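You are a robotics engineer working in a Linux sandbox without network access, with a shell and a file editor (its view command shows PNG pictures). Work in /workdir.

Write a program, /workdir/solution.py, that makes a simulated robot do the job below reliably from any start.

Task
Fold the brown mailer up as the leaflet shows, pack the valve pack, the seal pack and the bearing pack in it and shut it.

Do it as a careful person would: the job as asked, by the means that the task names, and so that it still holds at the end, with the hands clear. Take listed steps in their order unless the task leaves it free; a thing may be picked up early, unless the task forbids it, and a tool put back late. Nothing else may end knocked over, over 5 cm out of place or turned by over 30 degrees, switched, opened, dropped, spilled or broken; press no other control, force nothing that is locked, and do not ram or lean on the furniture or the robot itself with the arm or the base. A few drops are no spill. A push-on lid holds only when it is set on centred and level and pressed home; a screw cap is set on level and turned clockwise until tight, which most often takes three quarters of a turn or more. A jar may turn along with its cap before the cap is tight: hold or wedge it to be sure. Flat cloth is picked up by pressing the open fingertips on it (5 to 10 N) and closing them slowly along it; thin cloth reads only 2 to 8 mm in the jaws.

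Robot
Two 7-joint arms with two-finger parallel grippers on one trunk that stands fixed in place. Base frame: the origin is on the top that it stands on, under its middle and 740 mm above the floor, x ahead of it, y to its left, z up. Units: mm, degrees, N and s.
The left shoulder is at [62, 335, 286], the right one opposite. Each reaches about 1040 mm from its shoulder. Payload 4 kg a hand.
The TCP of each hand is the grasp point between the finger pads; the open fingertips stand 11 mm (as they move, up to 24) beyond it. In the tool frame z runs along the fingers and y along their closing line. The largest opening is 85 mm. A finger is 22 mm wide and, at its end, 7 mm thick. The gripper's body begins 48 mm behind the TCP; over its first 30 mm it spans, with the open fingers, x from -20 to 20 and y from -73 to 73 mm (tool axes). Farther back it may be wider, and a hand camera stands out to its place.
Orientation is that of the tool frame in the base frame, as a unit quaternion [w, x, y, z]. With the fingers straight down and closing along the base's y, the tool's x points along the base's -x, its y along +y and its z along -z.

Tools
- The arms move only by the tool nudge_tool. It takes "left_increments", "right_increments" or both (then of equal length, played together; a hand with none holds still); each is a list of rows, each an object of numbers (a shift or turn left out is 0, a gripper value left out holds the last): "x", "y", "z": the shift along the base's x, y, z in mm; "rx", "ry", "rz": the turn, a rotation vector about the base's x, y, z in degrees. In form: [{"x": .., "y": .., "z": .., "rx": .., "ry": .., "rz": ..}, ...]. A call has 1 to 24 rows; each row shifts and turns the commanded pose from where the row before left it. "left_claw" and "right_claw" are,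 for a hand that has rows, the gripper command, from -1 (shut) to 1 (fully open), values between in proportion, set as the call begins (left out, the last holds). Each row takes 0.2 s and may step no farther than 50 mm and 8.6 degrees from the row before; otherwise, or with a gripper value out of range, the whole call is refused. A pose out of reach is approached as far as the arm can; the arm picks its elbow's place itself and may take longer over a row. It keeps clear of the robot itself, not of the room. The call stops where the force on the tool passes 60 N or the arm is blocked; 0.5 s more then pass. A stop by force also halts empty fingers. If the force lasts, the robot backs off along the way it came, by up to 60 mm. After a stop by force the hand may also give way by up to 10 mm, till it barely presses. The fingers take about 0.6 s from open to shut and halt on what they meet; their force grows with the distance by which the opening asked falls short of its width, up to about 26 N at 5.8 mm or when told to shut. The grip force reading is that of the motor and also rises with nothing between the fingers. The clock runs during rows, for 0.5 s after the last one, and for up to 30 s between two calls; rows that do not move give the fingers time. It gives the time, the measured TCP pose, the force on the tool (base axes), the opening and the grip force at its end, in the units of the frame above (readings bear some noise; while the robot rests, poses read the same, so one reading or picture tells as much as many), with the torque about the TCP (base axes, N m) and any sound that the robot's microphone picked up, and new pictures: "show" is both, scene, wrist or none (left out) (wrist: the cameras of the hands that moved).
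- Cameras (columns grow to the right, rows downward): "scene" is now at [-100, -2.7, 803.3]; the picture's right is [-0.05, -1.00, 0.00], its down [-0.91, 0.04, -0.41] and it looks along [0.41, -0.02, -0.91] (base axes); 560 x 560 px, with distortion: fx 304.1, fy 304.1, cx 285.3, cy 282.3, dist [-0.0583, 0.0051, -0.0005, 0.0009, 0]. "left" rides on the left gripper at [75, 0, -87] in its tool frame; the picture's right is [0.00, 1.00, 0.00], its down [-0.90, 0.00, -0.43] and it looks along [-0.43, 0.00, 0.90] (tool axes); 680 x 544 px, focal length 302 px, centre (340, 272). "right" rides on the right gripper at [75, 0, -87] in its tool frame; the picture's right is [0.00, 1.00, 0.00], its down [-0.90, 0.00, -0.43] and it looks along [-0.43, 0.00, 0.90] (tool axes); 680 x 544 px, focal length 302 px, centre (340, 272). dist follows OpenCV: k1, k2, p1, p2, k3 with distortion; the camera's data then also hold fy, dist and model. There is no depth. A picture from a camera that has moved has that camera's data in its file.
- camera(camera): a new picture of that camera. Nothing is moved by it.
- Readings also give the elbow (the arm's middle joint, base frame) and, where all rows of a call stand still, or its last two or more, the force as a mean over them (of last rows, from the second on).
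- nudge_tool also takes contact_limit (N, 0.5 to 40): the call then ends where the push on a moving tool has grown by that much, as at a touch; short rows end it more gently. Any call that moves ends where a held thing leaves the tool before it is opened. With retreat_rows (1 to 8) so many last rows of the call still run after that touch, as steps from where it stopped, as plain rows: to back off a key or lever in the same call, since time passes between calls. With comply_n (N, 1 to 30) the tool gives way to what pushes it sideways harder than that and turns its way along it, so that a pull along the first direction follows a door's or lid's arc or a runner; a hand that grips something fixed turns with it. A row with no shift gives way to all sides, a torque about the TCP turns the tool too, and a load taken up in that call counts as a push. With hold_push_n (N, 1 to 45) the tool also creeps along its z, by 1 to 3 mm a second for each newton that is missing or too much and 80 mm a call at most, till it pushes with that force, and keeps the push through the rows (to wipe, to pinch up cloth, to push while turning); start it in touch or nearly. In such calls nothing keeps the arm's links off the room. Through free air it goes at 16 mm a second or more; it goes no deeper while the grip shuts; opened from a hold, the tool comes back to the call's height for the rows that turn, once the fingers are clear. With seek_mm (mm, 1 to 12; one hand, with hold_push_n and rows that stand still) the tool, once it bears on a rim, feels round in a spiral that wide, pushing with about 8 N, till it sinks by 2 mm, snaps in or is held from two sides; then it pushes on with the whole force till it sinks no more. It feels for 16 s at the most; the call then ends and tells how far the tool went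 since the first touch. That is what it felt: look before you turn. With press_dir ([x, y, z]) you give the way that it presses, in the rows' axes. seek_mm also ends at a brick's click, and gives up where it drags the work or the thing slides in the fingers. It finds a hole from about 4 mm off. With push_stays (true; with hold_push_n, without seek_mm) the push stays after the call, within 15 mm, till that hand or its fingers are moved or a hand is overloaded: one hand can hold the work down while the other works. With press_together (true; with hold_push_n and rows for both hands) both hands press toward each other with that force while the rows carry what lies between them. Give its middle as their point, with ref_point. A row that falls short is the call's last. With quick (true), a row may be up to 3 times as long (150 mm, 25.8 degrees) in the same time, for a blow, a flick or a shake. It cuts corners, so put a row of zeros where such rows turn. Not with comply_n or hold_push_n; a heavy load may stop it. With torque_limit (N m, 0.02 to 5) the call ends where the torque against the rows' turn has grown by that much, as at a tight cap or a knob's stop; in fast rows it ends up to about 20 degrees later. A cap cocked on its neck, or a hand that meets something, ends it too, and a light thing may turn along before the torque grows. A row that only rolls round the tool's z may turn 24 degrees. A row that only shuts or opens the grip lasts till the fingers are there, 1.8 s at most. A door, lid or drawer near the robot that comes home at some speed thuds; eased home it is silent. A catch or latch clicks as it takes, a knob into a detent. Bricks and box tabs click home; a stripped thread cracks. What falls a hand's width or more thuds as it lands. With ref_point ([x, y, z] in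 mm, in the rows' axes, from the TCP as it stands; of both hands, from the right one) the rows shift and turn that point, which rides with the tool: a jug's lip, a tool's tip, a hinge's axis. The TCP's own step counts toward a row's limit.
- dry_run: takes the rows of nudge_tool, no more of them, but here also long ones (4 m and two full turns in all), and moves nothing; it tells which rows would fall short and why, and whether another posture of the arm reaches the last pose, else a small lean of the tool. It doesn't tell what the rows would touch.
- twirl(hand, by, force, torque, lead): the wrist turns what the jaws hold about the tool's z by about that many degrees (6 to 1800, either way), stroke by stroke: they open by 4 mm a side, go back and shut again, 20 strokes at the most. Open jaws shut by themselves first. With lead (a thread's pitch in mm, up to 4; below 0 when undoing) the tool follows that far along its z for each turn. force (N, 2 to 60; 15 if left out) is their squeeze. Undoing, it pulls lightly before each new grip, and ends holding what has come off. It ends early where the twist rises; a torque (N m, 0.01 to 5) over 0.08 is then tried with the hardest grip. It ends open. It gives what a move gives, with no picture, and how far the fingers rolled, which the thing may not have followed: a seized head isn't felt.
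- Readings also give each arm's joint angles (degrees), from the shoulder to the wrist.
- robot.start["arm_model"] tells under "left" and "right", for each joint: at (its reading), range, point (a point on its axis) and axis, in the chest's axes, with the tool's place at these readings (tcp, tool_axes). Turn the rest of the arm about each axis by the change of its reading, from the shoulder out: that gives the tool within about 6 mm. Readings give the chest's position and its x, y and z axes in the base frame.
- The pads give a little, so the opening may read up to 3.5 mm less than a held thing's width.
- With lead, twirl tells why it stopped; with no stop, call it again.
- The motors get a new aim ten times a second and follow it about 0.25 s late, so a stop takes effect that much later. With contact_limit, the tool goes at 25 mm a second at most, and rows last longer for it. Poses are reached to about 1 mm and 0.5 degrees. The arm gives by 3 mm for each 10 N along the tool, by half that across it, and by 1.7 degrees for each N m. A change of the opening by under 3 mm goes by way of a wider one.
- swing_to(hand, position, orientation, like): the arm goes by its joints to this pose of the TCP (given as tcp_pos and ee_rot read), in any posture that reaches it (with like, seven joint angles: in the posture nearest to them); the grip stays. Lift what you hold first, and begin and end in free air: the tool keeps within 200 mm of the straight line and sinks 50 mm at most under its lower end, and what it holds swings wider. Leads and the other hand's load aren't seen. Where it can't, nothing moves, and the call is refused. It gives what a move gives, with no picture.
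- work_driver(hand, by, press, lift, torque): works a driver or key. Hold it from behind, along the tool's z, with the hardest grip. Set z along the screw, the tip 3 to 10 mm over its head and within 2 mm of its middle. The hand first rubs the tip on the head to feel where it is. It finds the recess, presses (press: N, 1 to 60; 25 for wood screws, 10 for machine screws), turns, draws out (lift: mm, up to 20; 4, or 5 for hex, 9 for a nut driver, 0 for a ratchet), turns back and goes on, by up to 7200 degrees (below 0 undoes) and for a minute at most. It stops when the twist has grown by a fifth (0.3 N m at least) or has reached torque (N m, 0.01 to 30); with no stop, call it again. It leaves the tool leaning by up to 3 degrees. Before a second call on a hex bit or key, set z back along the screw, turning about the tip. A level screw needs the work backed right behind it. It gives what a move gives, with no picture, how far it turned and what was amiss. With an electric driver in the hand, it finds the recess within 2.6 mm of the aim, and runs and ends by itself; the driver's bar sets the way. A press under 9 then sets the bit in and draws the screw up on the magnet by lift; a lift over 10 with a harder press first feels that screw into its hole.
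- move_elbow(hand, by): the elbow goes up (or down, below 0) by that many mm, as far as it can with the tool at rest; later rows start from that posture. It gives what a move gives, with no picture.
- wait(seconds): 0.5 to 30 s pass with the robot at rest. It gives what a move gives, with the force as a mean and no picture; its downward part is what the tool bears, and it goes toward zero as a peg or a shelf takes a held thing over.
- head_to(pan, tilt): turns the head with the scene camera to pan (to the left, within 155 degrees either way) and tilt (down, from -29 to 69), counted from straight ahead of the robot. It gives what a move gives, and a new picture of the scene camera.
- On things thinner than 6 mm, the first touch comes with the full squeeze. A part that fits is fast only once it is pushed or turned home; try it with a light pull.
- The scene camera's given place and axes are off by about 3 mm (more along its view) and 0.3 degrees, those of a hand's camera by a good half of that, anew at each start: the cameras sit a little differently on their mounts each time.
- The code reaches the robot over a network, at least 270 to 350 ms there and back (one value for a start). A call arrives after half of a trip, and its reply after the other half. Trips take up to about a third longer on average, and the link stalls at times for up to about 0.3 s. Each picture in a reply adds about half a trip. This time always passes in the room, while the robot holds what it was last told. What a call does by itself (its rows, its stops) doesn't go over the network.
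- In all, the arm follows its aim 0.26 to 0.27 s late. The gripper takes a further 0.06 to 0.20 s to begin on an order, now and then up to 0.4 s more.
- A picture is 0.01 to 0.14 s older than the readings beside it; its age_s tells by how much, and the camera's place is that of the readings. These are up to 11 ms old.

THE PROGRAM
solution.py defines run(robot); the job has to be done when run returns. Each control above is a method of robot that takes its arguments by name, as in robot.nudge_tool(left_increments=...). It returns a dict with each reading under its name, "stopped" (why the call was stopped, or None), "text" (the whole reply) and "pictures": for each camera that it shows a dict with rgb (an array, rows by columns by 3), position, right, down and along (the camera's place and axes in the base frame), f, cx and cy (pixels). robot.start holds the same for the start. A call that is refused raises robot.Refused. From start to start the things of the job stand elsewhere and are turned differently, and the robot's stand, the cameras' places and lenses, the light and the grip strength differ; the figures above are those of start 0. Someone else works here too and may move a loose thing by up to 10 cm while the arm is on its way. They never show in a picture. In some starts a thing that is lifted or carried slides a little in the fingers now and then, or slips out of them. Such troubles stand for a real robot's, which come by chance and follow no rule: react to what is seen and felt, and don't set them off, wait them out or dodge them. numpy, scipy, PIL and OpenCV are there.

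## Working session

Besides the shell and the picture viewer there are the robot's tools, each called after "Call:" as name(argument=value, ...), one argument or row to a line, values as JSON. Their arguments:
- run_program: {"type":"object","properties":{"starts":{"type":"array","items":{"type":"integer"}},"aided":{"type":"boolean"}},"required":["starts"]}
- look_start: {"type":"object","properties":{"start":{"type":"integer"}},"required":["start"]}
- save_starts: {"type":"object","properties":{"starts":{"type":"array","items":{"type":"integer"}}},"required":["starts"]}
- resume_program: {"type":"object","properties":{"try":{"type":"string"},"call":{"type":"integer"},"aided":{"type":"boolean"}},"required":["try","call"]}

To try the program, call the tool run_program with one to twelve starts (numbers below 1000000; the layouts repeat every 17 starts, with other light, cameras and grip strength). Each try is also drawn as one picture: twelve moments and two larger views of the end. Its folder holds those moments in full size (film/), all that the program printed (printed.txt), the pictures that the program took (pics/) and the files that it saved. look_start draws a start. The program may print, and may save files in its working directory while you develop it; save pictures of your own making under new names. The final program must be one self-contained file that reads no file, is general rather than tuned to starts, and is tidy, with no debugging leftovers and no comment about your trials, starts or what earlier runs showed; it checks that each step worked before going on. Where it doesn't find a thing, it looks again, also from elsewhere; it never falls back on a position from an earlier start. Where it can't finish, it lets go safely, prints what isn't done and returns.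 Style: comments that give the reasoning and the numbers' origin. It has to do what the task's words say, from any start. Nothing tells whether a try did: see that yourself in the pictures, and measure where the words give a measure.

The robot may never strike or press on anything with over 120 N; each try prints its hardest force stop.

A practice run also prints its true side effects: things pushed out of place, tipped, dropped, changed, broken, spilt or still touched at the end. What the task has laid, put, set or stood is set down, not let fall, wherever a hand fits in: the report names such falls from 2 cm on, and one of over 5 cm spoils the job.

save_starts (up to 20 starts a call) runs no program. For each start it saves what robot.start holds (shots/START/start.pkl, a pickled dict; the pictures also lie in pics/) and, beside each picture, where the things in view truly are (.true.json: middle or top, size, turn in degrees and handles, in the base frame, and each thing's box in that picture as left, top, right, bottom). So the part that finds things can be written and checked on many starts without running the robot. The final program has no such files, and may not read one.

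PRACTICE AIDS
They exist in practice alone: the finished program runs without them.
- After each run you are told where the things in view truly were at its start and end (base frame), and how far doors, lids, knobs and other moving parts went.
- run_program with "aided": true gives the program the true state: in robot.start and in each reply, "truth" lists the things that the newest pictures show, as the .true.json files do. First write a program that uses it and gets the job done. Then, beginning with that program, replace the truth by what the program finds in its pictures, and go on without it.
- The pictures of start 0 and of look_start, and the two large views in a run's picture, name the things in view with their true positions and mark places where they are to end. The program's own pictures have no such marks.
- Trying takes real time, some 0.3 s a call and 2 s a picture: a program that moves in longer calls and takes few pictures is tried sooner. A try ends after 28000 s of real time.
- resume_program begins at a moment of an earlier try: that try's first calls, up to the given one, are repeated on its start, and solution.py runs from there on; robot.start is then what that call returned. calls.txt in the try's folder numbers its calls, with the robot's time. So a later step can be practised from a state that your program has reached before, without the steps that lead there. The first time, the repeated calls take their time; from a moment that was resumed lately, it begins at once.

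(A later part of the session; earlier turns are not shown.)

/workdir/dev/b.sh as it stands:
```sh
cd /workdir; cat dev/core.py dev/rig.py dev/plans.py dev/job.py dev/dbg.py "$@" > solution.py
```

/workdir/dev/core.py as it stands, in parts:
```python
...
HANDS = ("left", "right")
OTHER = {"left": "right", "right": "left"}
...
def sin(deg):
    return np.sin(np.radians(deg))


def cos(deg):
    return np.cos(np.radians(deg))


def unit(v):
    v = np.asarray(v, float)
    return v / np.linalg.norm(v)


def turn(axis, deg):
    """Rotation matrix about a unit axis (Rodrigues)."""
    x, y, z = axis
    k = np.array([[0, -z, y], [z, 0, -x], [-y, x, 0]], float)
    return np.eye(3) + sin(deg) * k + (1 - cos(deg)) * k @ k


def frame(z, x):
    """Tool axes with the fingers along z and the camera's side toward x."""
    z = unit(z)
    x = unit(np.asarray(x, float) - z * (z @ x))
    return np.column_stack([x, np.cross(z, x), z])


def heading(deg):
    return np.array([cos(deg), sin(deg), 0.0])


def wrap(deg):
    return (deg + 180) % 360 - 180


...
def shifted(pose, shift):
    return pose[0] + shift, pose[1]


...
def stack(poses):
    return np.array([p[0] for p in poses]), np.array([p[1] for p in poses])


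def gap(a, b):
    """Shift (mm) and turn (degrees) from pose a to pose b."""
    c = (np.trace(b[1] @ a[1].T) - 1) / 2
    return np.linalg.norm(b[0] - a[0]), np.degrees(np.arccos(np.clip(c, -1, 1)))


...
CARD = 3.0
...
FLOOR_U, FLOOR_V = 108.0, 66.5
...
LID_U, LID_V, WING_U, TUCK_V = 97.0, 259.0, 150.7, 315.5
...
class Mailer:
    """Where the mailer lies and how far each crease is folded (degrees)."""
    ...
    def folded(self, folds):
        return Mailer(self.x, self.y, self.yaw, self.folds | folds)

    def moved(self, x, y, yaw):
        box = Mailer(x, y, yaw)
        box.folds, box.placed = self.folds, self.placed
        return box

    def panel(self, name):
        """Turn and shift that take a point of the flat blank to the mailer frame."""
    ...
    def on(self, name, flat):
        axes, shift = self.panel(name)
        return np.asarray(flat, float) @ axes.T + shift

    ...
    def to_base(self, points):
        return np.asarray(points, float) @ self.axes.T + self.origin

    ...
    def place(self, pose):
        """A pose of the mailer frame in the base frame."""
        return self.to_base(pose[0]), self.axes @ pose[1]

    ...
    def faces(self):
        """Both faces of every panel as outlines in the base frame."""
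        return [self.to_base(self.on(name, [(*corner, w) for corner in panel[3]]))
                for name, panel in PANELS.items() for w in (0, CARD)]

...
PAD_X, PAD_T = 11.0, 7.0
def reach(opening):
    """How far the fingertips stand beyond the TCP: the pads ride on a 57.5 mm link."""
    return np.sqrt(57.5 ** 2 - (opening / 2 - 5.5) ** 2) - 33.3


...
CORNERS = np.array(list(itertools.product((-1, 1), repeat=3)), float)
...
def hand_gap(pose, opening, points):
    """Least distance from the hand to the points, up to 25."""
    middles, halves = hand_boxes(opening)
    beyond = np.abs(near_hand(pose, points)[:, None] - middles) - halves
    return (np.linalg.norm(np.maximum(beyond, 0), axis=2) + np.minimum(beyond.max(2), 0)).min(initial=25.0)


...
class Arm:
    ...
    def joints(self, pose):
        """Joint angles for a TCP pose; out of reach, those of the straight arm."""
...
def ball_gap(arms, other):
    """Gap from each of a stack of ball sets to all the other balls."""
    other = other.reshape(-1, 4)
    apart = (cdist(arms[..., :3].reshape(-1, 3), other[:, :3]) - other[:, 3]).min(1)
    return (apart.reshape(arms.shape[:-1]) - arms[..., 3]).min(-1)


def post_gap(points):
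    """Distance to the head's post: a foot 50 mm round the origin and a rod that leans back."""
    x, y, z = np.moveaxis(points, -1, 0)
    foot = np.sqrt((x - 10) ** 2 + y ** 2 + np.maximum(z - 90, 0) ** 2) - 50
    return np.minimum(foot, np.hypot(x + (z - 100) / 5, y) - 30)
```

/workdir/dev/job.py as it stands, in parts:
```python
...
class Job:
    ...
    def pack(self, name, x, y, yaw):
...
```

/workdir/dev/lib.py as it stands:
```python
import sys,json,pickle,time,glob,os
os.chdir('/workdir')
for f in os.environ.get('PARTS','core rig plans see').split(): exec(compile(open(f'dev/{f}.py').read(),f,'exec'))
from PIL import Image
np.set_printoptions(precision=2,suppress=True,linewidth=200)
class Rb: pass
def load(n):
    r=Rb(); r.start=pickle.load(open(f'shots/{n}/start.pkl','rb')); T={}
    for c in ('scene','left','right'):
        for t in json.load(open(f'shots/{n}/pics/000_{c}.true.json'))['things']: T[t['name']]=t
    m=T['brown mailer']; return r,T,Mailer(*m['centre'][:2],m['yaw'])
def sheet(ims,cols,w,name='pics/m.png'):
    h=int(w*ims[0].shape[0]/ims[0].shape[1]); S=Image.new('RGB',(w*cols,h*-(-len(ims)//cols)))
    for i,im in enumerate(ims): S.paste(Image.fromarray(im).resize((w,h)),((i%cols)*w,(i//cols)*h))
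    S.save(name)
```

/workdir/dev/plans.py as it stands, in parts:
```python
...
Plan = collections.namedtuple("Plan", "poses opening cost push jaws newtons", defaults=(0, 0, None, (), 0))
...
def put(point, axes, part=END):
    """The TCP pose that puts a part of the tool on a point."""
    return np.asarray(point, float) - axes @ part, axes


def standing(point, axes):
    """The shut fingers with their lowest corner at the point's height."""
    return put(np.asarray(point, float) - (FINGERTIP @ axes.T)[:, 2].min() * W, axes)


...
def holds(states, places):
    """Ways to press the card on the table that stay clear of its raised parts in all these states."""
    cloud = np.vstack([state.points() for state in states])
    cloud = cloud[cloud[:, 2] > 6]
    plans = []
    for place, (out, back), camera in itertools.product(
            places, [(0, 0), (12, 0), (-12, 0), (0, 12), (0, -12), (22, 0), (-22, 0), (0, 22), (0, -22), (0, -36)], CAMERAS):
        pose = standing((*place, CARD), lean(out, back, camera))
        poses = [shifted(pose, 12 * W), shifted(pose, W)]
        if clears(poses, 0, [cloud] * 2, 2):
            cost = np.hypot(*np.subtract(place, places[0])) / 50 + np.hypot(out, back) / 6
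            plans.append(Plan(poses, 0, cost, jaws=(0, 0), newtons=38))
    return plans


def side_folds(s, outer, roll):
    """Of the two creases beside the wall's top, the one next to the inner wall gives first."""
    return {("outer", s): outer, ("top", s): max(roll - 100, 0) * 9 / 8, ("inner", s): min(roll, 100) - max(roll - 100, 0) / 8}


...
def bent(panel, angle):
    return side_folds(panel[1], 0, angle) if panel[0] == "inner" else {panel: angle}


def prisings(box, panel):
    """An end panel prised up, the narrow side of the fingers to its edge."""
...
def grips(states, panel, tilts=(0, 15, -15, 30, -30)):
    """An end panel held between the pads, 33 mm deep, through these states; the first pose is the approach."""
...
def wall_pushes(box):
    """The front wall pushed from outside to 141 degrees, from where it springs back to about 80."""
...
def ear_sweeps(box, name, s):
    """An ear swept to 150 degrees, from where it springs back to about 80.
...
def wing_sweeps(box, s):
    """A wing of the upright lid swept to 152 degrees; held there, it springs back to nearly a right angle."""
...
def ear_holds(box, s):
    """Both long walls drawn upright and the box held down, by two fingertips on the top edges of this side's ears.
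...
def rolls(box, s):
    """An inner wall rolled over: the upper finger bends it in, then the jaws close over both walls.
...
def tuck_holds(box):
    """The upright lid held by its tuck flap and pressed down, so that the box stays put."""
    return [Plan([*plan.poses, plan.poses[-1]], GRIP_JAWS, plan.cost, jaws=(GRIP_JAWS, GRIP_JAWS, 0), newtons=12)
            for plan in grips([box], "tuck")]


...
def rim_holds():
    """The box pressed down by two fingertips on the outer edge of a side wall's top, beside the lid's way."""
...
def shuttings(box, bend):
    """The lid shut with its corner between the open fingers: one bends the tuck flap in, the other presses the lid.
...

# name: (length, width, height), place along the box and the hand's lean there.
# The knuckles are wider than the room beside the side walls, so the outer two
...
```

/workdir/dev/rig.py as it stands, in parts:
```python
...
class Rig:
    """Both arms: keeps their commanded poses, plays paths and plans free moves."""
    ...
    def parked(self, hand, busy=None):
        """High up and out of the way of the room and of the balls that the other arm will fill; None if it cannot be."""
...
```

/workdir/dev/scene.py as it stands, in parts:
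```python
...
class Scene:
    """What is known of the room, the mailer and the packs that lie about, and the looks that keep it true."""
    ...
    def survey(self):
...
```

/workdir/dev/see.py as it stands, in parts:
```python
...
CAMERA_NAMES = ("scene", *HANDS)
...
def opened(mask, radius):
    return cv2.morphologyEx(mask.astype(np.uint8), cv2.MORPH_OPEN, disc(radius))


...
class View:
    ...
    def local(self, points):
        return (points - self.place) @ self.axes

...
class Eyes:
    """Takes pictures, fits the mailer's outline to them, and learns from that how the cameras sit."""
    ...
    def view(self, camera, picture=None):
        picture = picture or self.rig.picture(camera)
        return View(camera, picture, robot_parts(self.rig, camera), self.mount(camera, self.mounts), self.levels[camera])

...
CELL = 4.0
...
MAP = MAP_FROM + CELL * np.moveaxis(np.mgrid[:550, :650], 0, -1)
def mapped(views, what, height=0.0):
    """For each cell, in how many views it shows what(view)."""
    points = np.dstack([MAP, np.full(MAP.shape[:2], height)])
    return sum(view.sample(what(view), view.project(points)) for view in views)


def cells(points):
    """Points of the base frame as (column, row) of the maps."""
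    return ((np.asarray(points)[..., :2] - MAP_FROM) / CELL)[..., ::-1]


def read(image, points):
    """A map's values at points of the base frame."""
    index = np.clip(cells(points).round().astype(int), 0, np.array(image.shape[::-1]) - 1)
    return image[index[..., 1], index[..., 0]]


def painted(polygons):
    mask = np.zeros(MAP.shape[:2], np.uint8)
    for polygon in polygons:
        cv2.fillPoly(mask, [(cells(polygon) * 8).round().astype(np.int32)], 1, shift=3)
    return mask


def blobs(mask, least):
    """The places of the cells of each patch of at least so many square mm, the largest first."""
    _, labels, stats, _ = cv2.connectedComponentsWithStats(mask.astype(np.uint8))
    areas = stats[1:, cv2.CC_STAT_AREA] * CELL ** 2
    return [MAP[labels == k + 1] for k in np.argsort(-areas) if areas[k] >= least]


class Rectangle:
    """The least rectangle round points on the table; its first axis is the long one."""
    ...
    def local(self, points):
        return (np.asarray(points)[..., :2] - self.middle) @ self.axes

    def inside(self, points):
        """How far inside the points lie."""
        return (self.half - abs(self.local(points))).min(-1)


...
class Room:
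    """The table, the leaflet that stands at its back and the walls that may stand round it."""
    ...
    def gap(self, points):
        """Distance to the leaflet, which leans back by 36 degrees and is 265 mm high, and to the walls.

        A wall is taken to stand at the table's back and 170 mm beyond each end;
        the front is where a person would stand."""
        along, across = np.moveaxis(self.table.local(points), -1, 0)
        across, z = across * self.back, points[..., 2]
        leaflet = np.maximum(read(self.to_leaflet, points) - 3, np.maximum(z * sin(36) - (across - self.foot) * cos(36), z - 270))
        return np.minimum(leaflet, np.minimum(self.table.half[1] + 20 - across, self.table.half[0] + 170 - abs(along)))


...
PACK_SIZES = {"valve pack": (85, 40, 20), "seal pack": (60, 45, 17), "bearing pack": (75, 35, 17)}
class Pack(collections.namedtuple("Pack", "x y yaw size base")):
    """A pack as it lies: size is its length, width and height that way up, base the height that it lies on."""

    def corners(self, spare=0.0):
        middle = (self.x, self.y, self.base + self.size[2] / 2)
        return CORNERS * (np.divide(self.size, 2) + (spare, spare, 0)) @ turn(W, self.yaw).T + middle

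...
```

```bash
cd /workdir
python3 - <<'E'
s=open('dev/plans.py').read()
i=s.index('# name: (length, width, height), place along the box')
s=s[:i].rstrip()+'\n'
# wall pushes etc. stay; add the steps
s+='''

# ------------------------------------------------------------------- steps
# A Step: the ways of doing it, the ways of holding the mailer meanwhile, and
# the folds that it should leave. A crease that was bent to some angle springs
# back by 0.45 of it and 3 degrees more, and by 8 less after 10 s there.

Step = collections.namedtuple("Step", "plans holds folds")


def side_holds(s, states):
    return holds(states, [(-45 * s, -10), (0, -10), (-70 * s, -10), (-45 * s, 20)])


def prising_up(box, panel):
    if panel == "front":
        holding = holds([box.folded({"front": 100})], [(u, v) for v in (35, 52) for u in (30, -30, 70, -70)])
    else:
        holding = side_holds(panel[1], [box.folded(side_folds(panel[1], 90, 135))])
    return Step(prisings(box, panel), holding, bent(panel, 58))


def overfolding(box):
    holding = holds([box.folded({"front": 141})], [(u, v) for v in (15, 30) for u in (45, -45, 75, -75)])
    return Step(wall_pushes(box), holding, {"front": 80})


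def ear_folding(box, ear):
    return Step(ear_sweeps(box, *ear), side_holds(ear[1], [box.folded({ear: a}) for a in (120, 150)]), {ear: 80})


def outer_lifting(box, s):
    """The outer wall lifted by the inner one, which hangs on it."""
    roll = box.folds["top", s] + box.folds["inner", s]
    states = [box.folded(side_folds(s, a, roll - max(a - 50, 0) / 2)) for a in (*range(8, 97, 8), 80, 65, 50)]
    return Step(grips([box, *states], ("inner", s)), side_holds(s, [box.folded(side_folds(s, 90, 135))]), side_folds(s, 50, 54))


def rolling(box, s):
    """The first side that is rolled locks both long walls upright; till then the other hand keeps them so."""
    if box.folds["top", -s] < 45:
        holding = ear_holds(box, -s)
    else:
        holding = side_holds(s, [box.folded(side_folds(s, 90, a)) for a in (90, 135)])
    locked = dict.fromkeys(["front", "back", ("front ear", s), ("back ear", s)], 90)
    return Step(rolls(box.folded({"back": 92}), s), holding, locked | side_folds(s, 90, 180))


def wing_folding(box, s):
    return Step(wing_sweeps(box, s), tuck_holds(box), {("wing", s): 86})


def tuck_folding(box):
    """The hand that bends the tuck flap draws the lid back meanwhile, to have room to turn."""
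    tucks, lids = (*range(10, 111, 10), 90, 70, 55), (*np.linspace(-2, -22, 11), -18, -14, -10)
    states = [box.folded({"tuck": max(tuck, box.folds["tuck"]), "lid": lid}) for tuck, lid in zip(tucks, lids)]
    return Step(grips([box, *states], "tuck", (0, 20, -20, 40, -40, 55, -55)), rim_holds(), {"tuck": 55, "lid": -5})


def shutting(box):
    return Step(shuttings(box, 120), rim_holds(), {"lid": 93, "tuck": 86})


EARS = [(name, s) for s in (1, -1) for name in ("back ear", "front ear")]


def rehearsal():
    """The steps that are done at the work place, each with the mailer as it should be before it."""
    box = Mailer(0, 0, 0, {"front": 58, "back": 72, "lid": -5})
    for step, *part in [(overfolding,), *((ear_folding, ear) for ear in EARS),
                        (prising_up, ("inner", 1)), (outer_lifting, 1), (prising_up, ("inner", -1)), (outer_lifting, -1),
                        (rolling, 1), (rolling, -1), (wing_folding, 1), (wing_folding, -1), (tuck_folding,), (shutting,)]:
        step = step(box, *part)
        yield box, step
        box = box.folded(step.folds)
'''
open('dev/plans.py','w').write(s)
E
cat > dev/place.py <<'E'


# ---------------------------------------------------------------- choosing

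WRIST = 20
Pairing = collections.namedtuple("Pairing", "score hand plan hold")


def twist(plan, hold):
    """Cost of pushing past the holding finger: the blank turns under it at about 0.9 N m."""
    if plan.push is None:
        return 0
    bite = (plan.poses[2][0] - plan.poses[0][0]) @ plan.push
    lever = np.cross(plan.poses[0][0] - hold.poses[-1][0], plan.push)[2]
    return (1.8 * bite * lever / 200) ** 2


class Chooser:
    """Picks the plans that the arms can follow in this room, and the places on the table where they can."""

    def __init__(self, rig, room):
        self.rig, self.room = rig, room

    def ranked(self, hand, plans, paths):
        """(score, plan, balls) for the plans whose stacked paths this arm can follow, best first."""
        if not plans:
            return []
        arm = self.rig.arms[hand]
        room, balls = self.rig.survey(hand, paths, plans[0].opening)
        room = np.minimum(room.min(1), 30)
        way = np.abs(arm.joints((paths[0][:, 0], paths[1][:, 0])) - arm.joints(self.rig.aim[hand])).max(1)
        score = room - [plan.cost for plan in plans] - way / 40
        return [(score[k], plans[k], balls[k]) for k in np.argsort(-score) if room[k] > 0]

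    def pairings(self, step, box, held=lambda hand, hold: False, shared=slice(None)):
        """The ways in which one arm works while the other holds (through the shared part of the plan), best first."""
        # A press beyond the table's edge would tip the mailer.
        holding = [hold for hold in step.holds if self.room.table.inside(box.to_base(hold.poses[-1][0])) > 12]
        if not (step.plans and holding):
            return []
        paths, rests = placed(box, [plan.poses for plan in step.plans]), placed(box, [hold.poses[-1:] for hold in holding])
        found = []
        for hand in HANDS:
            helps = self.ranked(OTHER[hand], holding, rests)
            if not helps:
                continue
            still = np.array([balls[0] for *_, balls in helps])
            for score, plan, balls in self.ranked(hand, step.plans, paths)[:12]:
                apart = ball_gap(still, balls[shared][::-2])
                # Crossed wrists can trap each other between the card and the post.
                crossed = (still[:, WRIST, 1] - balls[shared][:, WRIST, 1].mean()) * (1 if hand == "left" else -1)
                options = [Pairing(score + own - 30 + min(g - 25, 0) + 12 * held(OTHER[hand], hold) - twist(plan, hold)
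                                   - max(c + 30, 0) / 6, hand, plan, hold)
                           for (own, hold, _), g, c in zip(helps, apart, crossed) if g > 2]
                found += sorted(options, key=lambda option: -option.score)[:1]
        return sorted(found, key=lambda option: -option.score)

    def card_gap(self, states):
        """Least distance from the card to the fixed things. Flat, it slides under the post and the arms' feet."""
        points = np.vstack([state.to_base(state.points()[::5]) for state in states])
        raised = points[points[:, 2] > 15]
        feet = cdist(raised[:, :2], [arm.shoulder[:2] for arm in self.rig.arms.values()]) - 55
        return min(self.room.gap(points).min(), post_gap(raised).min(initial=99), feet.min(initial=99))


def placed(box, paths):
    """Paths of equal length in the mailer frame as stacked poses in the base frame."""
    return box.place(tuple(map(np.array, zip(*map(stack, paths)))))
E
cat > dev/lib2.py <<'E'
import os; os.environ['PARTS']=os.environ.get('PARTS','core rig see scene plans place')
exec(open('/workdir/dev/lib.py').read())
def scene_data(n):
    f=glob.glob(f'data/scene{n}.pkl')
    return pickle.load(open(f[0],'rb'))
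def load_scene(n,rig=None):
    d=scene_data(n); r,T,M=load(n); r.start|=d['reply']; rig=rig or Rig(r); sc=Scene(rig)
    sc.room=Room.__new__(Room); vars(sc.room).update(d['room']); sc.room.table=Rectangle.__new__(Rectangle); vars(sc.room.table).update(d['table'])
    sc.box=Mailer(*d['box']); sc.packs={k:Pack(*p) for k,p in d['packs'].items()}; rig.obstacles.append(sc.room.gap)
    return sc
E
mkdir -p data; for n in 0 1 2 3 4 5 6 7 8; do cp runs/047_start$((n+17))/scene.pkl data/scene$n.pkl; done
cat > /tmp/a.py <<'E'
exec(open('/workdir/dev/lib2.py').read())
Scene.trace=lambda *a:None
def dump(n,sc,packs):
    pickle.dump(dict(table=vars(sc.room.table),room={k:v for k,v in vars(sc.room).items() if k!='table'},box=(sc.box.x,sc.box.y,sc.box.yaw),packs=packs,reply={}),open(f'data/scene{n}.pkl','wb'))
def tp(T): return {k:(*T[k]['centre'][:2],T[k]['yaw'],PACK_SIZES[k],0) for k in PACK_SIZES}
for n in (10,11,13):
    v=pickle.load(open(f'runs/046_start{n}/views.pkl','rb')); r=Rb(); r.start=v[0]
    rig=Rig(r); rig.raise_elbow=lambda h:None
    r.head_to=lambda pan,tilt:v[1 if pan<0 else 2 if pan>0 else 3]
    sc=Scene(rig); sc.find_packs=lambda *a:[]; sc.survey(); dump(n,sc,tp(load(n)[1])); print(n,sc.room.table.middle,sc.room.table.yaw,sc.room.foot)
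for n in (9,12,14,15,16):
    r,T,M=load(n); sc=load_scene(0); sc.box=M
    e=Eyes(Rig(r)); vs=[e.view(c,r.start['pictures'][c]) for c in CAMERA_NAMES]
    g=np.vstack(blobs(opened(mapped(vs[:1], lambda view: view.table & ~view.robot) > 0.5, 4), 15000)); edge=np.percentile(g[:,0],99.7)+2
    d=np.array([edge-422,M.y-20]); sc.room.table.middle=sc.room.table.middle+d
    sc.room.to_leaflet=np.roll(sc.room.to_leaflet,(int(d[0]/4),int(d[1]/4)),(0,1)); dump(n,sc,tp(T)); print(n,edge)
t=time.time(); R=list(rehearsal()); print(time.time()-t,[(len(s.plans),len(s.holds)) for b,s in R])
pickle.dump([(b.folds,tuple([tuple(p) for p in x] for x in s[:2]),s.folds) for b,s in R],open('data/reh.pkl','wb'))
sc=load_scene(1); ch=Chooser(sc.rig,sc.room)
for pose in [(335,0,90),(310,0,90),(360,0,90),(335,80,90),(335,0,110),(335,0,0),(335,0,-90)]:
    t=time.time(); o=[]
    for b,s in R:
        f=ch.pairings(s,b.moved(*pose)); o.append(f'{f[0].hand[0]}{f[0].score:.0f}' if f else '--')
    print(pose,*o,round(ch.card_gap([b.moved(*pose) for b,s in R])),round(time.time()-t,1))
E
python3 /tmp/a.py
```

```text
10 [ 322. -150.] 90.0 190.0
11 [ -26. -248.] 90.0 106.00000000000003
13 [406.77 222.74] 44.477561950683594 76.99198265650828
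9 370.0
12 426.0
14 418.0
15 414.0
16 410.0
19.615206956863403 [(160, 120), (23, 128), (94, 126), (23, 107), (94, 105), (10, 105), (7, 105), (10, 86), (7, 86), (6, 6), (6, 36), (72, 50), (72, 50), (36, 8), (36, 8)]
(335, 0, 90) r25 l24 l27 r21 r25 l24 l17 r24 r4 l26 r24 l23 r23 r15 r15 99 3.2
(310, 0, 90) r25 l4 l27 r2 r25 l24 l17 r24 r1 l26 r24 l23 r23 r16 r14 99 3.2
(360, 0, 90) r25 l25 l27 r24 r25 l24 l17 r24 r11 l26 r24 l23 r23 r15 r15 99 3.2
(335, 80, 90) r23 l24 l27 r22 r25 l24 l18 r24 r-23 l26 r24 l24 r23 r15 r15 99 2.4
(335, 0, 110) l22 -- l25 r25 r25 l22 l15 r26 r2 l23 r23 l23 r24 l14 l13 99 2.4
(335, 0, 0) r22 l27 l26 l19 r22 l25 -- -- -- r-4 -- r23 r26 r16 r18 65 2.5
(335, 0, -90) r19 r24 r20 l27 l21 r24 -- l24 -- -- -- r19 l18 r16 r16 99 2.5
```

```bash
cd /workdir; cat >> dev/lib2.py <<'E'
def reh():
    return [(Mailer(0,0,0,f),Step([Plan(*p) for p in s[0]],[Plan(*p) for p in s[1]],g)) for f,s,g in pickle.load(open('data/reh.pkl','rb'))]
def picture(sc,boxes=(),name=None):
    im=np.full(MAP.shape[:2]+(3,),255,np.uint8); im[sc.room.table.inside(MAP)>0]=(170,220,170); im[sc.room.to_leaflet<1]=(90,90,255)
    im[sc.room.gap(np.dstack([MAP,np.full(MAP.shape[:2],300)]))<0]=(200,200,200)
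    for k,b in enumerate([sc.box,*boxes]):
        for f in b.faces()[::2]: cv2.polylines(im,[cells(f).round().astype(np.int32)],True,[(150,80,0),(255,0,0),(0,0,0),(255,0,255)][min(k,3)])
    for p in sc.packs.values(): im[painted([cv2.convexHull(p.corners()[:,:2].astype(np.float32))[:,0]])>0]=(255,150,0)
    for p in ((10,0),(60,333),(60,-333)): cv2.circle(im,tuple(cells(np.array(p)).astype(int).tolist()),12,(0,0,0),-1)
    return im[110:460,90:570][::-1,::-1].copy()
E
cat > /tmp/a.py <<'E'
exec(open('/workdir/dev/lib2.py').read())
R=reh(); ims=[]
for n in eval(sys.argv[1]):
    sc=load_scene(n); ch=Chooser(sc.rig,sc.room); steps=list(R); res=[]; t=time.time(); cnt=0
    C=sorted(itertools.product(range(245,486,30),range(-160,321,40),range(45,181,15)),key=lambda c:np.linalg.norm(np.subtract(c,(345,0,90))*(2,1,3)))
    for c in C:
        if (sc.room.table.inside(Mailer(*c).to_base([(108,-20,0),(-108,-20,0),(108,66,0),(-108,66,0)]))<0).any(): continue
        if ch.card_gap([R[k][0].moved(*c) for k in (0,4,8,12)])<8: continue
        cnt+=1; loss=0; o={}
        for k,(b,s) in enumerate(list(steps)):
            f=ch.pairings(s,b.moved(*c)); sco=f[0].score if f else -999; loss+=max(20-sco,0); o[[x[1] is s for x in R].index(True)]=round(sco)
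            if loss>min([r[0] for r in res]+[150])+15:
                steps.insert(0,steps.pop(k)); break
        else: res.append((round(loss),c,[o[k] for k in range(len(R))]))
        if time.time()-t>130: break
    print(n,cnt,round(time.time()-t)); [print('  ',r) for r in sorted(res)[:4]]
    ims.append(picture(sc,[Mailer(*sorted(res)[0][1],R[4][0].folds)] if res else []))
sheet(ims,2,480,f'pics/m{n}.png')
E
export OMP_NUM_THREADS=1; python3 /tmp/a.py 5,13 > /tmp/o1 & python3 /tmp/a.py 6,10 >/tmp/o2; wait; cat /tmp/o1 /tmp/o2; python3 -c "
from PIL import Image
a,b=Image.open('pics/m13.png'),Image.open('pics/m10.png'); s=Image.new('RGB',(a.width,a.height*2)); s.paste(a,(0,0)); s.paste(b,(0,a.height)); s.save('pics/m.png')"
```

```text
5 141 17
   (117, (395, 240, 60), [20, 25, 28, 22, 22, 26, 9, 23, -39, 21, -2, 21, 24, 5, 11])
13 405 27
   (69, (305, 120, 75), [21, 24, 27, 13, 22, 24, 10, 21, -2, 22, 0, 24, 24, 16, 14])
   (75, (275, 120, 75), [22, 23, 27, 4, 21, 24, 15, 21, 2, 22, 0, 24, 24, 12, 12])
   (76, (275, 160, 75), [23, 24, 27, 6, 21, 24, 15, 21, -16, 22, 14, 23, 24, 12, 13])
6 348 92
   (52, (335, 0, 90), [12, 20, 25, 21, 25, 23, 15, 23, -2, 22, 15, 23, 24, 14, 15])
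   (53, (335, -40, 90), [12, 21, 25, 21, 25, 23, 9, 23, 2, 23, 16, 24, 24, 13, 15])
   (59, (335, -80, 90), [10, 22, 25, 21, 25, 23, 3, 23, 5, 23, 14, 25, 24, 13, 15])
   (63, (335, 40, 90), [11, 20, 25, 21, 25, 23, 12, 23, -9, 22, 15, 22, 25, 12, 15])
10 499 130
   (30, (365, 0, 90), [22, 23, 25, 25, 27, 24, 15, 24, 6, 27, 19, 25, 25, 15, 15])
   (36, (335, 0, 90), [22, 21, 25, 22, 27, 24, 15, 24, -1, 26, 19, 24, 25, 15, 15])
   (37, (365, -40, 90), [18, 23, 25, 23, 27, 24, 10, 24, 6, 27, 19, 25, 25, 15, 15])
   (38, (335, -40, 90), [22, 21, 25, 23, 27, 24, 10, 24, 3, 27, 19, 25, 25, 15, 15])
```

View /workdir/pics/m.png

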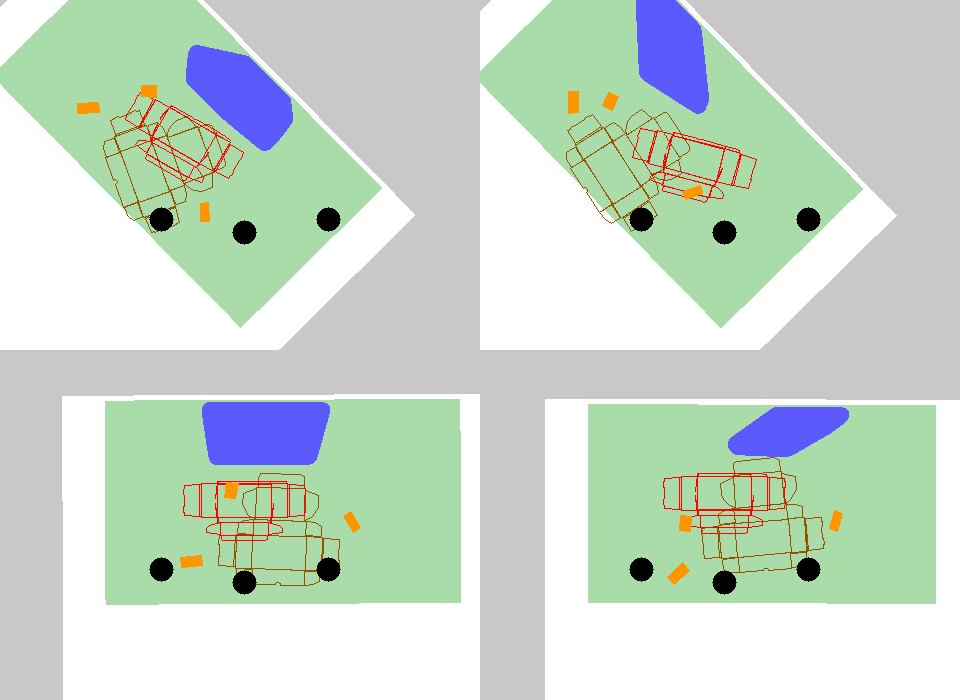

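```bash
cd /workdir; cat > /tmp/a.py <<'E'
exec(open('/workdir/dev/lib2.py').read())
print(load(5)[1]['leaflet'])
ims=[]
for f in ('runs/047_start22/log.pkl','runs/047_start23/log.pkl'):
    L=pickle.load(open(f,'rb')); ims.append(L[-1][2]['pictures']['scene']['rgb'])
for n in (10,13): ims.append(pickle.load(open(f'runs/046_start{n}/views.pkl','rb'))[3]['pictures']['scene']['rgb'])
sheet([i[:330] for i in ims],2,500)
E
python3 /tmp/a.py
```

```text
{'name': 'leaflet', 'centre': [526.0, 15.0, 133.0], 'size': [420.0, 193.0, 265.0], 'yaw': -129.0, 'tilt': 0, 'foot_top_z': [0.0, 265.0], 'box': [0, 147, 488, 520]}
```

View /workdir/pics/m.png

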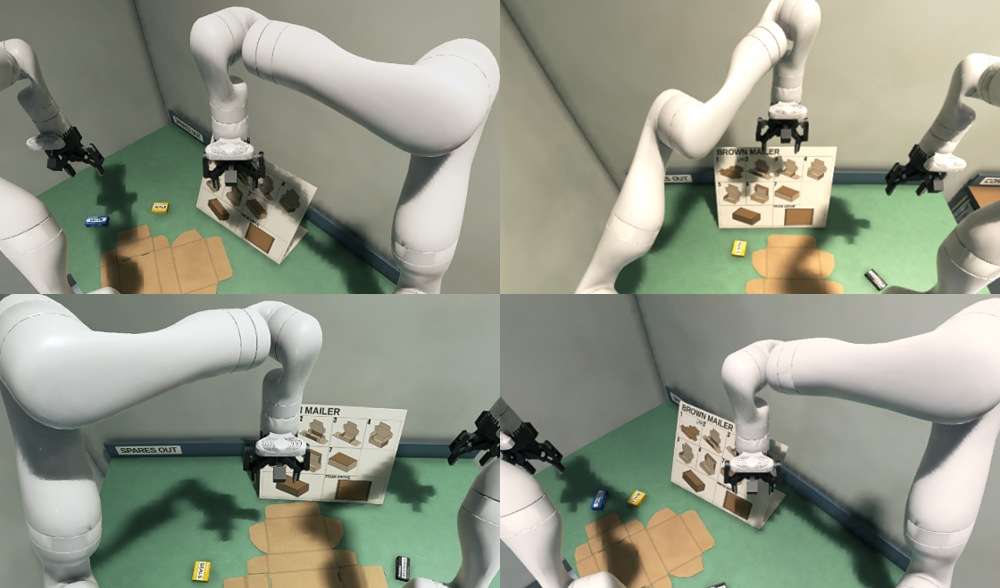

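```bash
cd /workdir; cat > /tmp/a.py <<'E'
exec(open('/workdir/dev/lib2.py').read())
p=pickle.load(open('runs/047_start23/log.pkl','rb'))[-1][2]['pictures']['scene']
K=np.array([[p['f'],0,p['cx']],[0,p['fy'],p['cy']],[0,0,1]]); A=np.column_stack([p[k] for k in ('right','down','along')])
for px,z in (((242,165),265),((377,163.5),265),((242,255),0),((367,255),0)):
    u=cv2.undistortPoints(np.array([[px]],float),K,np.array(p['dist']))[0,0]; d=A@[*u,1]; print((p['position']+d*(z-p['position'][2])/d[2]).round())
E
python3 /tmp/a.py
```

```text
[632. 130. 265.]
[ 640. -281.  265.]
[487. 153.   0.]
[ 487. -292.    0.]
```

```bash
cd /workdir; python3 - <<'E'
s=open('dev/plans.py').read()
s=s.replace('''def overfolding(box):''','''# Straight stretches of the flat blank's edge on the +u side, each with the way to push it.
EDGES = [((215, 61.7), -V), ((215, -61.7), V), ((WING_U, 210), -U), ((92.5, 283), -U), ((167.3, -96), -U), ((124, -126), V)]


def swung(box, pivot, angle):
    """The mailer turned about one of its points."""
    about = box.to_base((*pivot, 0))
    return box.moved(*(about + turn(W, angle) @ (box.origin - about))[:2], box.yaw + angle)


def swinging(box, pivot, angle):
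    """The flat blank turned about a finger that presses it lightly, by another that pushes its edge."""
    states = [swung(box, pivot, a) for a in np.linspace(0, angle, 1 + abs(angle) // 5)]
    plans = []
    for (edge, push), s, tilt, side in itertools.product(EDGES, (1, -1), (0, 18, -18), (1, -1)):
        edge, push = np.array([s * edge[0], edge[1], 0]), push * (s, 1, 1)
        if np.cross(edge - (*pivot, 0), push)[2] * np.sign(angle) > 130:
            pose = standing(edge - PAD_X * push, turn(push, tilt) @ frame(-W, side * push))
            poses = [box.local(state.place(pose)) for state in states]
            clear = states[-1].place(shifted(pose, 15 * W - 8 * push))
            plans.append(Plan([shifted(pose, 15 * W - 8 * push), shifted(pose, -8 * push), *poses, box.local(clear)], 0, abs(tilt) / 6))
    return Step(plans, [hold._replace(newtons=7) for hold in holds([box], [pivot])], {})


MIDDLE = np.array([0, 70.0, 0])


def towed(box, goal, bow=(0, 0), long_way=False):
    """States on the way to the goal's place: the blank turns about its middle, which follows a bow."""
    spin = wrap(goal.yaw - box.yaw)
    start = np.array([*box.to_base(MIDDLE)[:2], box.yaw])
    way = np.array([*(goal.to_base(MIDDLE)[:2] - start[:2]), spin - 360 * np.sign(spin) * long_way])
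    count = max(1, (np.hypot(*way[:2]) + 2 * np.hypot(*bow)) / 25, abs(way[2]) / 5)
    places = [start + t * way + 4 * t * (1 - t) * np.array([*bow, 0]) for t in np.linspace(0, 1, int(np.ceil(count)) + 1)]
    return [box.moved(*((x, y) - turn(W, yaw)[:2] @ MIDDLE), yaw) for x, y, yaw in places]


TIP_UP, TIP_OVER = range(0, 101, 10), (107, 114, 121, 128, 135, 141)
TIP_BACK, FRONT_ANEW = (130, 120, 105, 90, 76, 62, 48, 36, 24, 12, 0), (88, 96, 104, 112, 96, 78, 60)


def tipping_states(box, goal):
    """The floor tipped over the lid, laid back with the back wall standing, and drawn to the goal.

    The front wall is opened out meanwhile, so that the hand that holds it need
    hardly turn, and is bent in anew at the end."""
    def tipped(angle, back):
        return box.folded({"floor": angle, "back": back, "lid": 0, "front": 80 - 0.84 * angle})

    states = [box, *(tipped(a, a) for a in (*TIP_UP, *TIP_OVER)), *(tipped(a, max(a, 76)) for a in TIP_BACK)]
    states += towed(states[-1], goal)
    return states + [states[-1].folded({"front": a}) for a in FRONT_ANEW]


def tipping(box, goal):
    """The back wall carries too much card to be prised up, so the floor is bent up from it instead."""
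    states = tipping_states(box, goal)
    holding = holds(states[len(TIP_UP) - 2:len(TIP_UP) + 1], [(u, v) for v in (115, 150) for u in (45, -45, 80, -80)])
    return Step(grips(states, "front"), [hold._replace(newtons=20) for hold in holding], {"front": 58, "back": 72, "lid": -5})


def overfolding(box):''')
s=s.replace('''    cloud = np.vstack([state.points() for state in states])
    cloud = cloud[cloud[:, 2] > 6]
''','''    cloud = np.vstack([state.points() for state in states])
    cloud = cloud[cloud[:, 2] > 6]
''')
s+='''

# ------------------------------------------------------- moving the packs
# Pack frame: origin under its middle, x along it, z up.

# Place along the box and the hand's lean there. The knuckles are wider than the
# room beside the side walls, so the outer two packs are set down on their inner
# edge; the narrowest goes between them last.
BERTHS = {"valve pack": (-58, 20), "seal pack": (57, -20), "bearing pack": (-1, 0)}


def berth(box, name, width):
    """The pose of a pack as it touches the box's floor."""
    u, tilt = BERTHS[name]
    edge = np.sign(tilt) * width / 2 * U
    return box.place((edge - turn(V, tilt) @ edge + (u, -3, CARD), turn(V, tilt) @ turn(W, 90)))


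def grasps(pack):
    """Ways to grip a pack across its width, as poses in its own frame."""
    _, width, height = pack.size
    return [Plan([put((0, 0, max(height - 11, 1 + PAD_X * sin(abs(tilt)))), turn(V, tilt) @ frame(-W, camera), reach(width) * W)],
                 width + 26, abs(tilt) / 3) for tilt in (0, 15, -15, 30, -30, 45, -45) for camera in (U, -U)]


def within(outer, pose):
    """A pose that is given in the frame of another, in the base frame."""
    return outer[0] + outer[1] @ pose[0], outer[1] @ pose[1]
'''
open('dev/plans.py','w').write(s)

s=open('dev/place.py').read()
s=s.replace('''

def placed(box, paths):''','''
    def can_slide(self, way):
        """Whether the card stays well on the table and keeps clear, or as clear as it starts."""
        return (all(self.room.table.inside(state.to_base(MIDDLE)) > 25 for state in way)
                and self.card_gap(way[1:]) > min(self.card_gap(way[:1]) - 1, 8))

    def work_places(self):
        """Places for the folding, easiest first, as a rehearsal finds; the search grows less choosy as it goes on.

        Both arms reach all sides best with the lid toward the robot, 345 mm out."""
        steps = list(rehearsal())
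        shapes, found = [box for box, _ in steps[::4]], []
        pressed = [(u, v, 0) for u in (-FLOOR_U, FLOOR_U) for v in (-20, FLOOR_V)]
        places = sorted(itertools.product(range(285, 426, 20), range(-240, 241, 40), range(45, 136, 15)),
                        key=lambda place: np.linalg.norm(np.subtract(place, (345, 0, 90)) * (2, 1, 3)))
        places = (place for place in places if self.room.table.inside(Mailer(*place).to_base(pressed)).min() > 0
                  and self.card_gap([shape.moved(*place) for shape in shapes]) > 8)
        least = 250
        for count, place in enumerate(places):
            loss = 0
            for k, (box, step) in enumerate(steps):
                loss += min((max(20 - option.score, 0) for option in self.pairings(step, box.moved(*place))), default=np.inf)
                if loss > least:
                    steps.insert(0, steps.pop(k))
                    break
            else:
                least = loss
                found.insert(0, Mailer(*place))
            if least < 50 + count / 3:
                break
        return found

    def tipping_place(self, work):
        """The nearest place where the floor can be tipped: the lid, rising with it, has to miss the post."""
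        shifts = sorted(itertools.product(range(-200, 201, 40), range(-90, 61, 15), (0, 20, -20, 40, -40)),
                        key=lambda shift: np.linalg.norm(np.multiply(shift, (1, 1, 3))))
        for u, v, spin in shifts:
            box = Mailer(*work.to_base((u, v, 0))[:2], work.yaw + spin, {"front": 58})
            crease = box.to_base([(-FLOOR_U, 50, 0), (FLOOR_U, 50, 0)])
            if self.room.table.inside(crease).min() > 10 and self.card_gap(tipping_states(box, work)) > 10:
                if any(option.score > 0 for option in self.pairings(tipping(box, work), box, shared=slice(len(TIP_UP) + 2))):
                    return box

    def tows(self, box, goal):
        """Ways of drawing the blank to the goal by its front wall: the hand, its path, where the other waits, the states."""
        upright = box.folded({"front": 80})
        plans = grips([box, upright], "front")
        bows = [(0, 0)] + [far * heading(deg)[:2] for far in (50, 110) for deg in range(0, 360, 45)]
        for bow, long_way in itertools.product(bows, (False, True)[:1 + (abs(wrap(goal.yaw - box.yaw)) > 140)]):
            way = towed(upright, goal, bow, long_way)
            if plans and self.can_slide(way):
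                paths = [plan._replace(poses=[box.place(p) for p in plan.poses[:2]] + [m.place(plan.poses[2]) for m in way])
                         for plan in plans]
                stacked = placed(Mailer(0, 0, 0), [path.poses for path in paths])
                options = [(*option, hand) for hand in HANDS for option in self.ranked(hand, paths, stacked)[:3]]
                for score, path, balls, hand in sorted(options, key=lambda option: -option[0]):
                    aside = self.rig.parked(OTHER[hand], balls)
                    if aside and score > 0:
                        yield Tow(hand, path.poses, aside, way)

    def direct_way(self, box, goal):
        """The states of a tow to the goal, if the front wall is up or can be prised up here."""
        if box.folds["front"] < 40:
            lifted = [box.folded({"front": a}) for a in (40, 80, 115)]
            if self.card_gap(lifted) < min(self.card_gap([box]) - 1, 4) or not self.pairings(FRONT_PRISING, box):
                return None
            box = box.folded({"front": 58})
        return next((tow.way for tow in self.tows(box, goal)), None)

    def swing(self, box, goal):
        """(pivot, angle, states) for a turn of the flat blank after which it can be towed, or at least lies nearer."""
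        pivots = [(u, v) for u in (-80, 0, 80) for v in (-40, 30, 100, 170, 235)] + [(u, 0) for u in (-205, -145, 145, 205)]
        turns = []
        for pivot, sense in itertools.product(pivots, (1, -1)):
            way = [box]
            for angle in range(10 * sense, 151 * sense, 10 * sense):
                way = way + [swung(box, pivot, angle)]
                if not self.can_slide([box, way[-1]]):
                    break
                turns.append((pivot, angle, way))
        nearer = None
        for pivot, angle, way in sorted(turns, key=lambda item: apart(item[2][-1], goal))[:150]:
            onward = self.direct_way(way[-1], goal)
            if (onward or not nearer) and any(option.score > 0 for option in self.pairings(swinging(box, pivot, angle), box)):
                if onward:
                    return pivot, angle, way + onward
                nearer = pivot, angle, way
        return nearer

    def carries(self, pack, targets, box):
        """(hand, grasp, target) for the ways of moving a pack to one of these poses, best first."""
        walls, options = box.to_base(box.points(without=["floor"])), []
        for hand, grasp, (rank, target) in itertools.product(HANDS, grasps(pack), enumerate(targets)):
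            take, down = within(pack.pose(), grasp.poses[0]), within(target, grasp.poses[0])
            paths = [stack([shifted(pose, 85 * W), pose]) for pose in (take, down)]
            room = min(self.rig.survey(hand, path, grasp.opening)[0].min() for path in paths)
            if room > 0 and hand_gap(down, pack.size[1] + 10, walls) > -1 and hand_gap(take, grasp.opening, walls) > -1:
                joints = [self.rig.arms[hand].joints(pose) for pose in (take, down)]
                options.append((min(room, 30) - grasp.cost - abs(joints[0] - joints[1]).max() / 20 - rank, hand, grasp, target))
        return [option[1:] for option in sorted(options, key=lambda option: -option[0])]

    def spare_places(self, pack, taken):
        """Poses on the table, near the pack and well clear of the taken cells, where a hand can grip it upright."""
        places = MAP[::8, ::8].reshape(-1, 2)
        places = places[(self.room.table.inside(places) > 70) & (read(cv2.distanceTransform(1 - taken, cv2.DIST_L2, 5), places) * CELL > 60)]
        found = []
        for x, y in sorted(places, key=lambda place: np.hypot(*(place - pack[:2]))):
            for hand, arm in self.rig.arms.items():
                out = unit((x, y, 0) - arm.shoulder * (1, 1, 0))
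                pose = np.array([x, y, 0]), frame(W, out)
                if self.rig.survey(hand, stack([put(pose[0] + w * W, frame(-W, out)) for w in (90, 8)]), 70)[0].min() > 25:
                    found.append(pose)
            if len(found) > 9:
                break
        return found


def apart(one, other):
    """How far the floor's farthest corner is from where it is in the other state."""
    corners = CORNERS * (FLOOR_U, FLOOR_V, 0)
    return np.linalg.norm(one.to_base(corners) - other.to_base(corners), axis=1).max()


def placed(box, paths):''')
s=s.replace('''Pairing = collections.namedtuple("Pairing", "score hand plan hold")
''','''Pairing = collections.namedtuple("Pairing", "score hand plan hold")
Tow = collections.namedtuple("Tow", "hand path aside way")
FRONT_PRISING = prising_up(Mailer(0, 0, 0), "front")
''')
s=s.replace('''                apart = ball_gap(still, balls[shared][::-2])''','''                gaps = ball_gap(still, balls[shared][::-2])''').replace('zip(helps, apart, crossed)','zip(helps, gaps, crossed)')
open('dev/place.py','w').write(s)

s=open('dev/see.py').read()
s=s.replace('which leans back by 36 degrees and is 265 mm high','an A3 board that leans back by 27 degrees').replace('z * sin(36) - (across - self.foot) * cos(36)','z * sin(27) - (across - self.foot) * cos(27)')
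s=s.replace('''    def corners(self, spare=0.0):
        middle =''','''    def pose(self):
        return np.array([self.x, self.y, self.base]), turn(W, self.yaw)

    def corners(self, spare=0.0):
        middle =''')
open('dev/see.py','w').write(s)
E
cat > /tmp/a.py <<'E'
exec(open('/workdir/dev/lib2.py').read())
R=reh(); rehearsal=lambda:R; ims=[]
for n in eval(sys.argv[1]):
    sc=load_scene(n); ch=Chooser(sc.rig,sc.room); t=time.time(); P=lambda m:m and np.round([m.x,m.y,m.yaw]).astype(int).tolist()
    W_=ch.work_places(); t1=time.time()
    for w in W_:
        r=ch.tipping_place(w)
        if r: break
    t2=time.time(); d=r and ch.direct_way(sc.box,r); sw=None
    if r and not d: sw=ch.swing(sc.box,r)
    print(n,'work',P(w),len(W_),'tip',P(r),'direct',d and len(d),'swing',sw and (sw[:2],len(sw[2]),P(swung(sc.box,*sw[:2]))),np.round([t1-t,t2-t1,time.time()-t2]),flush=True)
E
export OMP_NUM_THREADS=1; timeout 550 python3 /tmp/a.py 5,13,0,3,4,9,15,7 > /tmp/o1 2>&1 & timeout 550 python3 /tmp/a.py 6,10,11,16,2,14 >/tmp/o2 2>&1; wait; cat /tmp/o1 /tmp/o2
```

```text
Traceback (most recent call last):
  File "/tmp/a.py", line 9, in <module>
    t2=time.time(); d=r and ch.direct_way(sc.box,r); sw=None
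                      ^
NameError: name 'r' is not defined. Did you mean: 'R'?
6 work [325, 0, 90] 3 tip None direct None swing None [ 45. 317.   0.]
10 work [345, 0, 90] 1 tip [375, 40, 90] direct None swing (((-80, 100), -130), 27, [270, 63, 145]) [4. 7. 5.]
11 work [345, 0, 90] 1 tip [390, 0, 90] direct 13 swing None [3. 4. 1.]
16 work [345, 0, 90] 1 tip [390, 0, 90] direct 15 swing None [3. 3. 1.]
2 work [345, 0, 90] 1 tip [390, 0, 90] direct 8 swing None [3. 3. 1.]
14 work [345, 0, 90] 1 tip [390, 0, 90] direct 8 swing None [3. 4. 1.]
```

```bash
cd /workdir; cat > /tmp/a.py <<'E'
exec(open('/workdir/dev/lib2.py').read())
R=reh(); ims=[]
for n in eval(sys.argv[1]):
    sc=load_scene(n); ch=Chooser(sc.rig,sc.room); steps=list(R); res=[]; t=time.time(); cnt=0
    L=load(n)[1]['leaflet']; c=np.array(L['centre'][:2]); A=turn(W,L['yaw'])[:2,:2]; poly=c+np.array([(-210,-96),(210,-96),(210,96),(-210,96)])@A.T
    print(L['yaw'],poly.round().tolist(),sc.room.foot,(sc.room.table.local(poly)[:,1]*sc.room.back).round())
    if len(sys.argv)>2:
        sc.room.to_leaflet=CELL*cv2.distanceTransform(1-painted([poly]),cv2.DIST_L2,5); sc.room.foot=(sc.room.table.local(poly)[:,1]*sc.room.back).min()
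    C=[(round(d*cos(b)),round(d*sin(b)),90+b+o) for b in range(0,70,7) for d in range(290,700,35) for o in range(-75,31,15)]
    for c in C:
        if (sc.room.table.inside(Mailer(*c).to_base([(108,-20,0),(-108,-20,0),(108,66,0),(-108,66,0)]))<0).any(): continue
        if ch.card_gap([R[k][0].moved(*c) for k in (0,4,8,12)])<8: continue
        cnt+=1; loss=0; o={}
        for k,(b,s) in enumerate(list(steps)):
            f=ch.pairings(s,b.moved(*c)); sco=f[0].score if f else -999; loss+=max(20-sco,0); o[[x[1] is s for x in R].index(True)]=round(sco)
            if loss>min([r[0] for r in res]+[250])+25:
                steps.insert(0,steps.pop(k)); break
        else: res.append((round(loss),c,[o[k] for k in range(len(R))]))
    print(n,cnt,round(time.time()-t),[[x[1] is s for x in R].index(True) for b,s in steps]); [print('  ',r) for r in sorted(res)[:7]]
E
export OMP_NUM_THREADS=1; python3 /tmp/a.py 5, 1 > /tmp/o1 & python3 /tmp/a.py 13, 1 >/tmp/o2; wait; cat /tmp/o1 /tmp/o2
```

```text
-129.0 [[584.0, 239.0], [319.0, -88.0], [468.0, -209.0], [733.0, 118.0]] 137.42527797541817 [116. 162. 353. 306.]
5 198 12 [8, 1, 3, 0, 2, 4, 5, 6, 7, 9, 10, 11, 12, 13, 14]
-123.0 [[625.0, 340.0], [396.0, -12.0], [557.0, -116.0], [786.0, 236.0]] 76.99198265650828 [ 69. 160. 347. 256.]
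13 187 12 [8, 10, 3, 0, 1, 2, 4, 5, 6, 7, 9, 11, 12, 13, 14]
```

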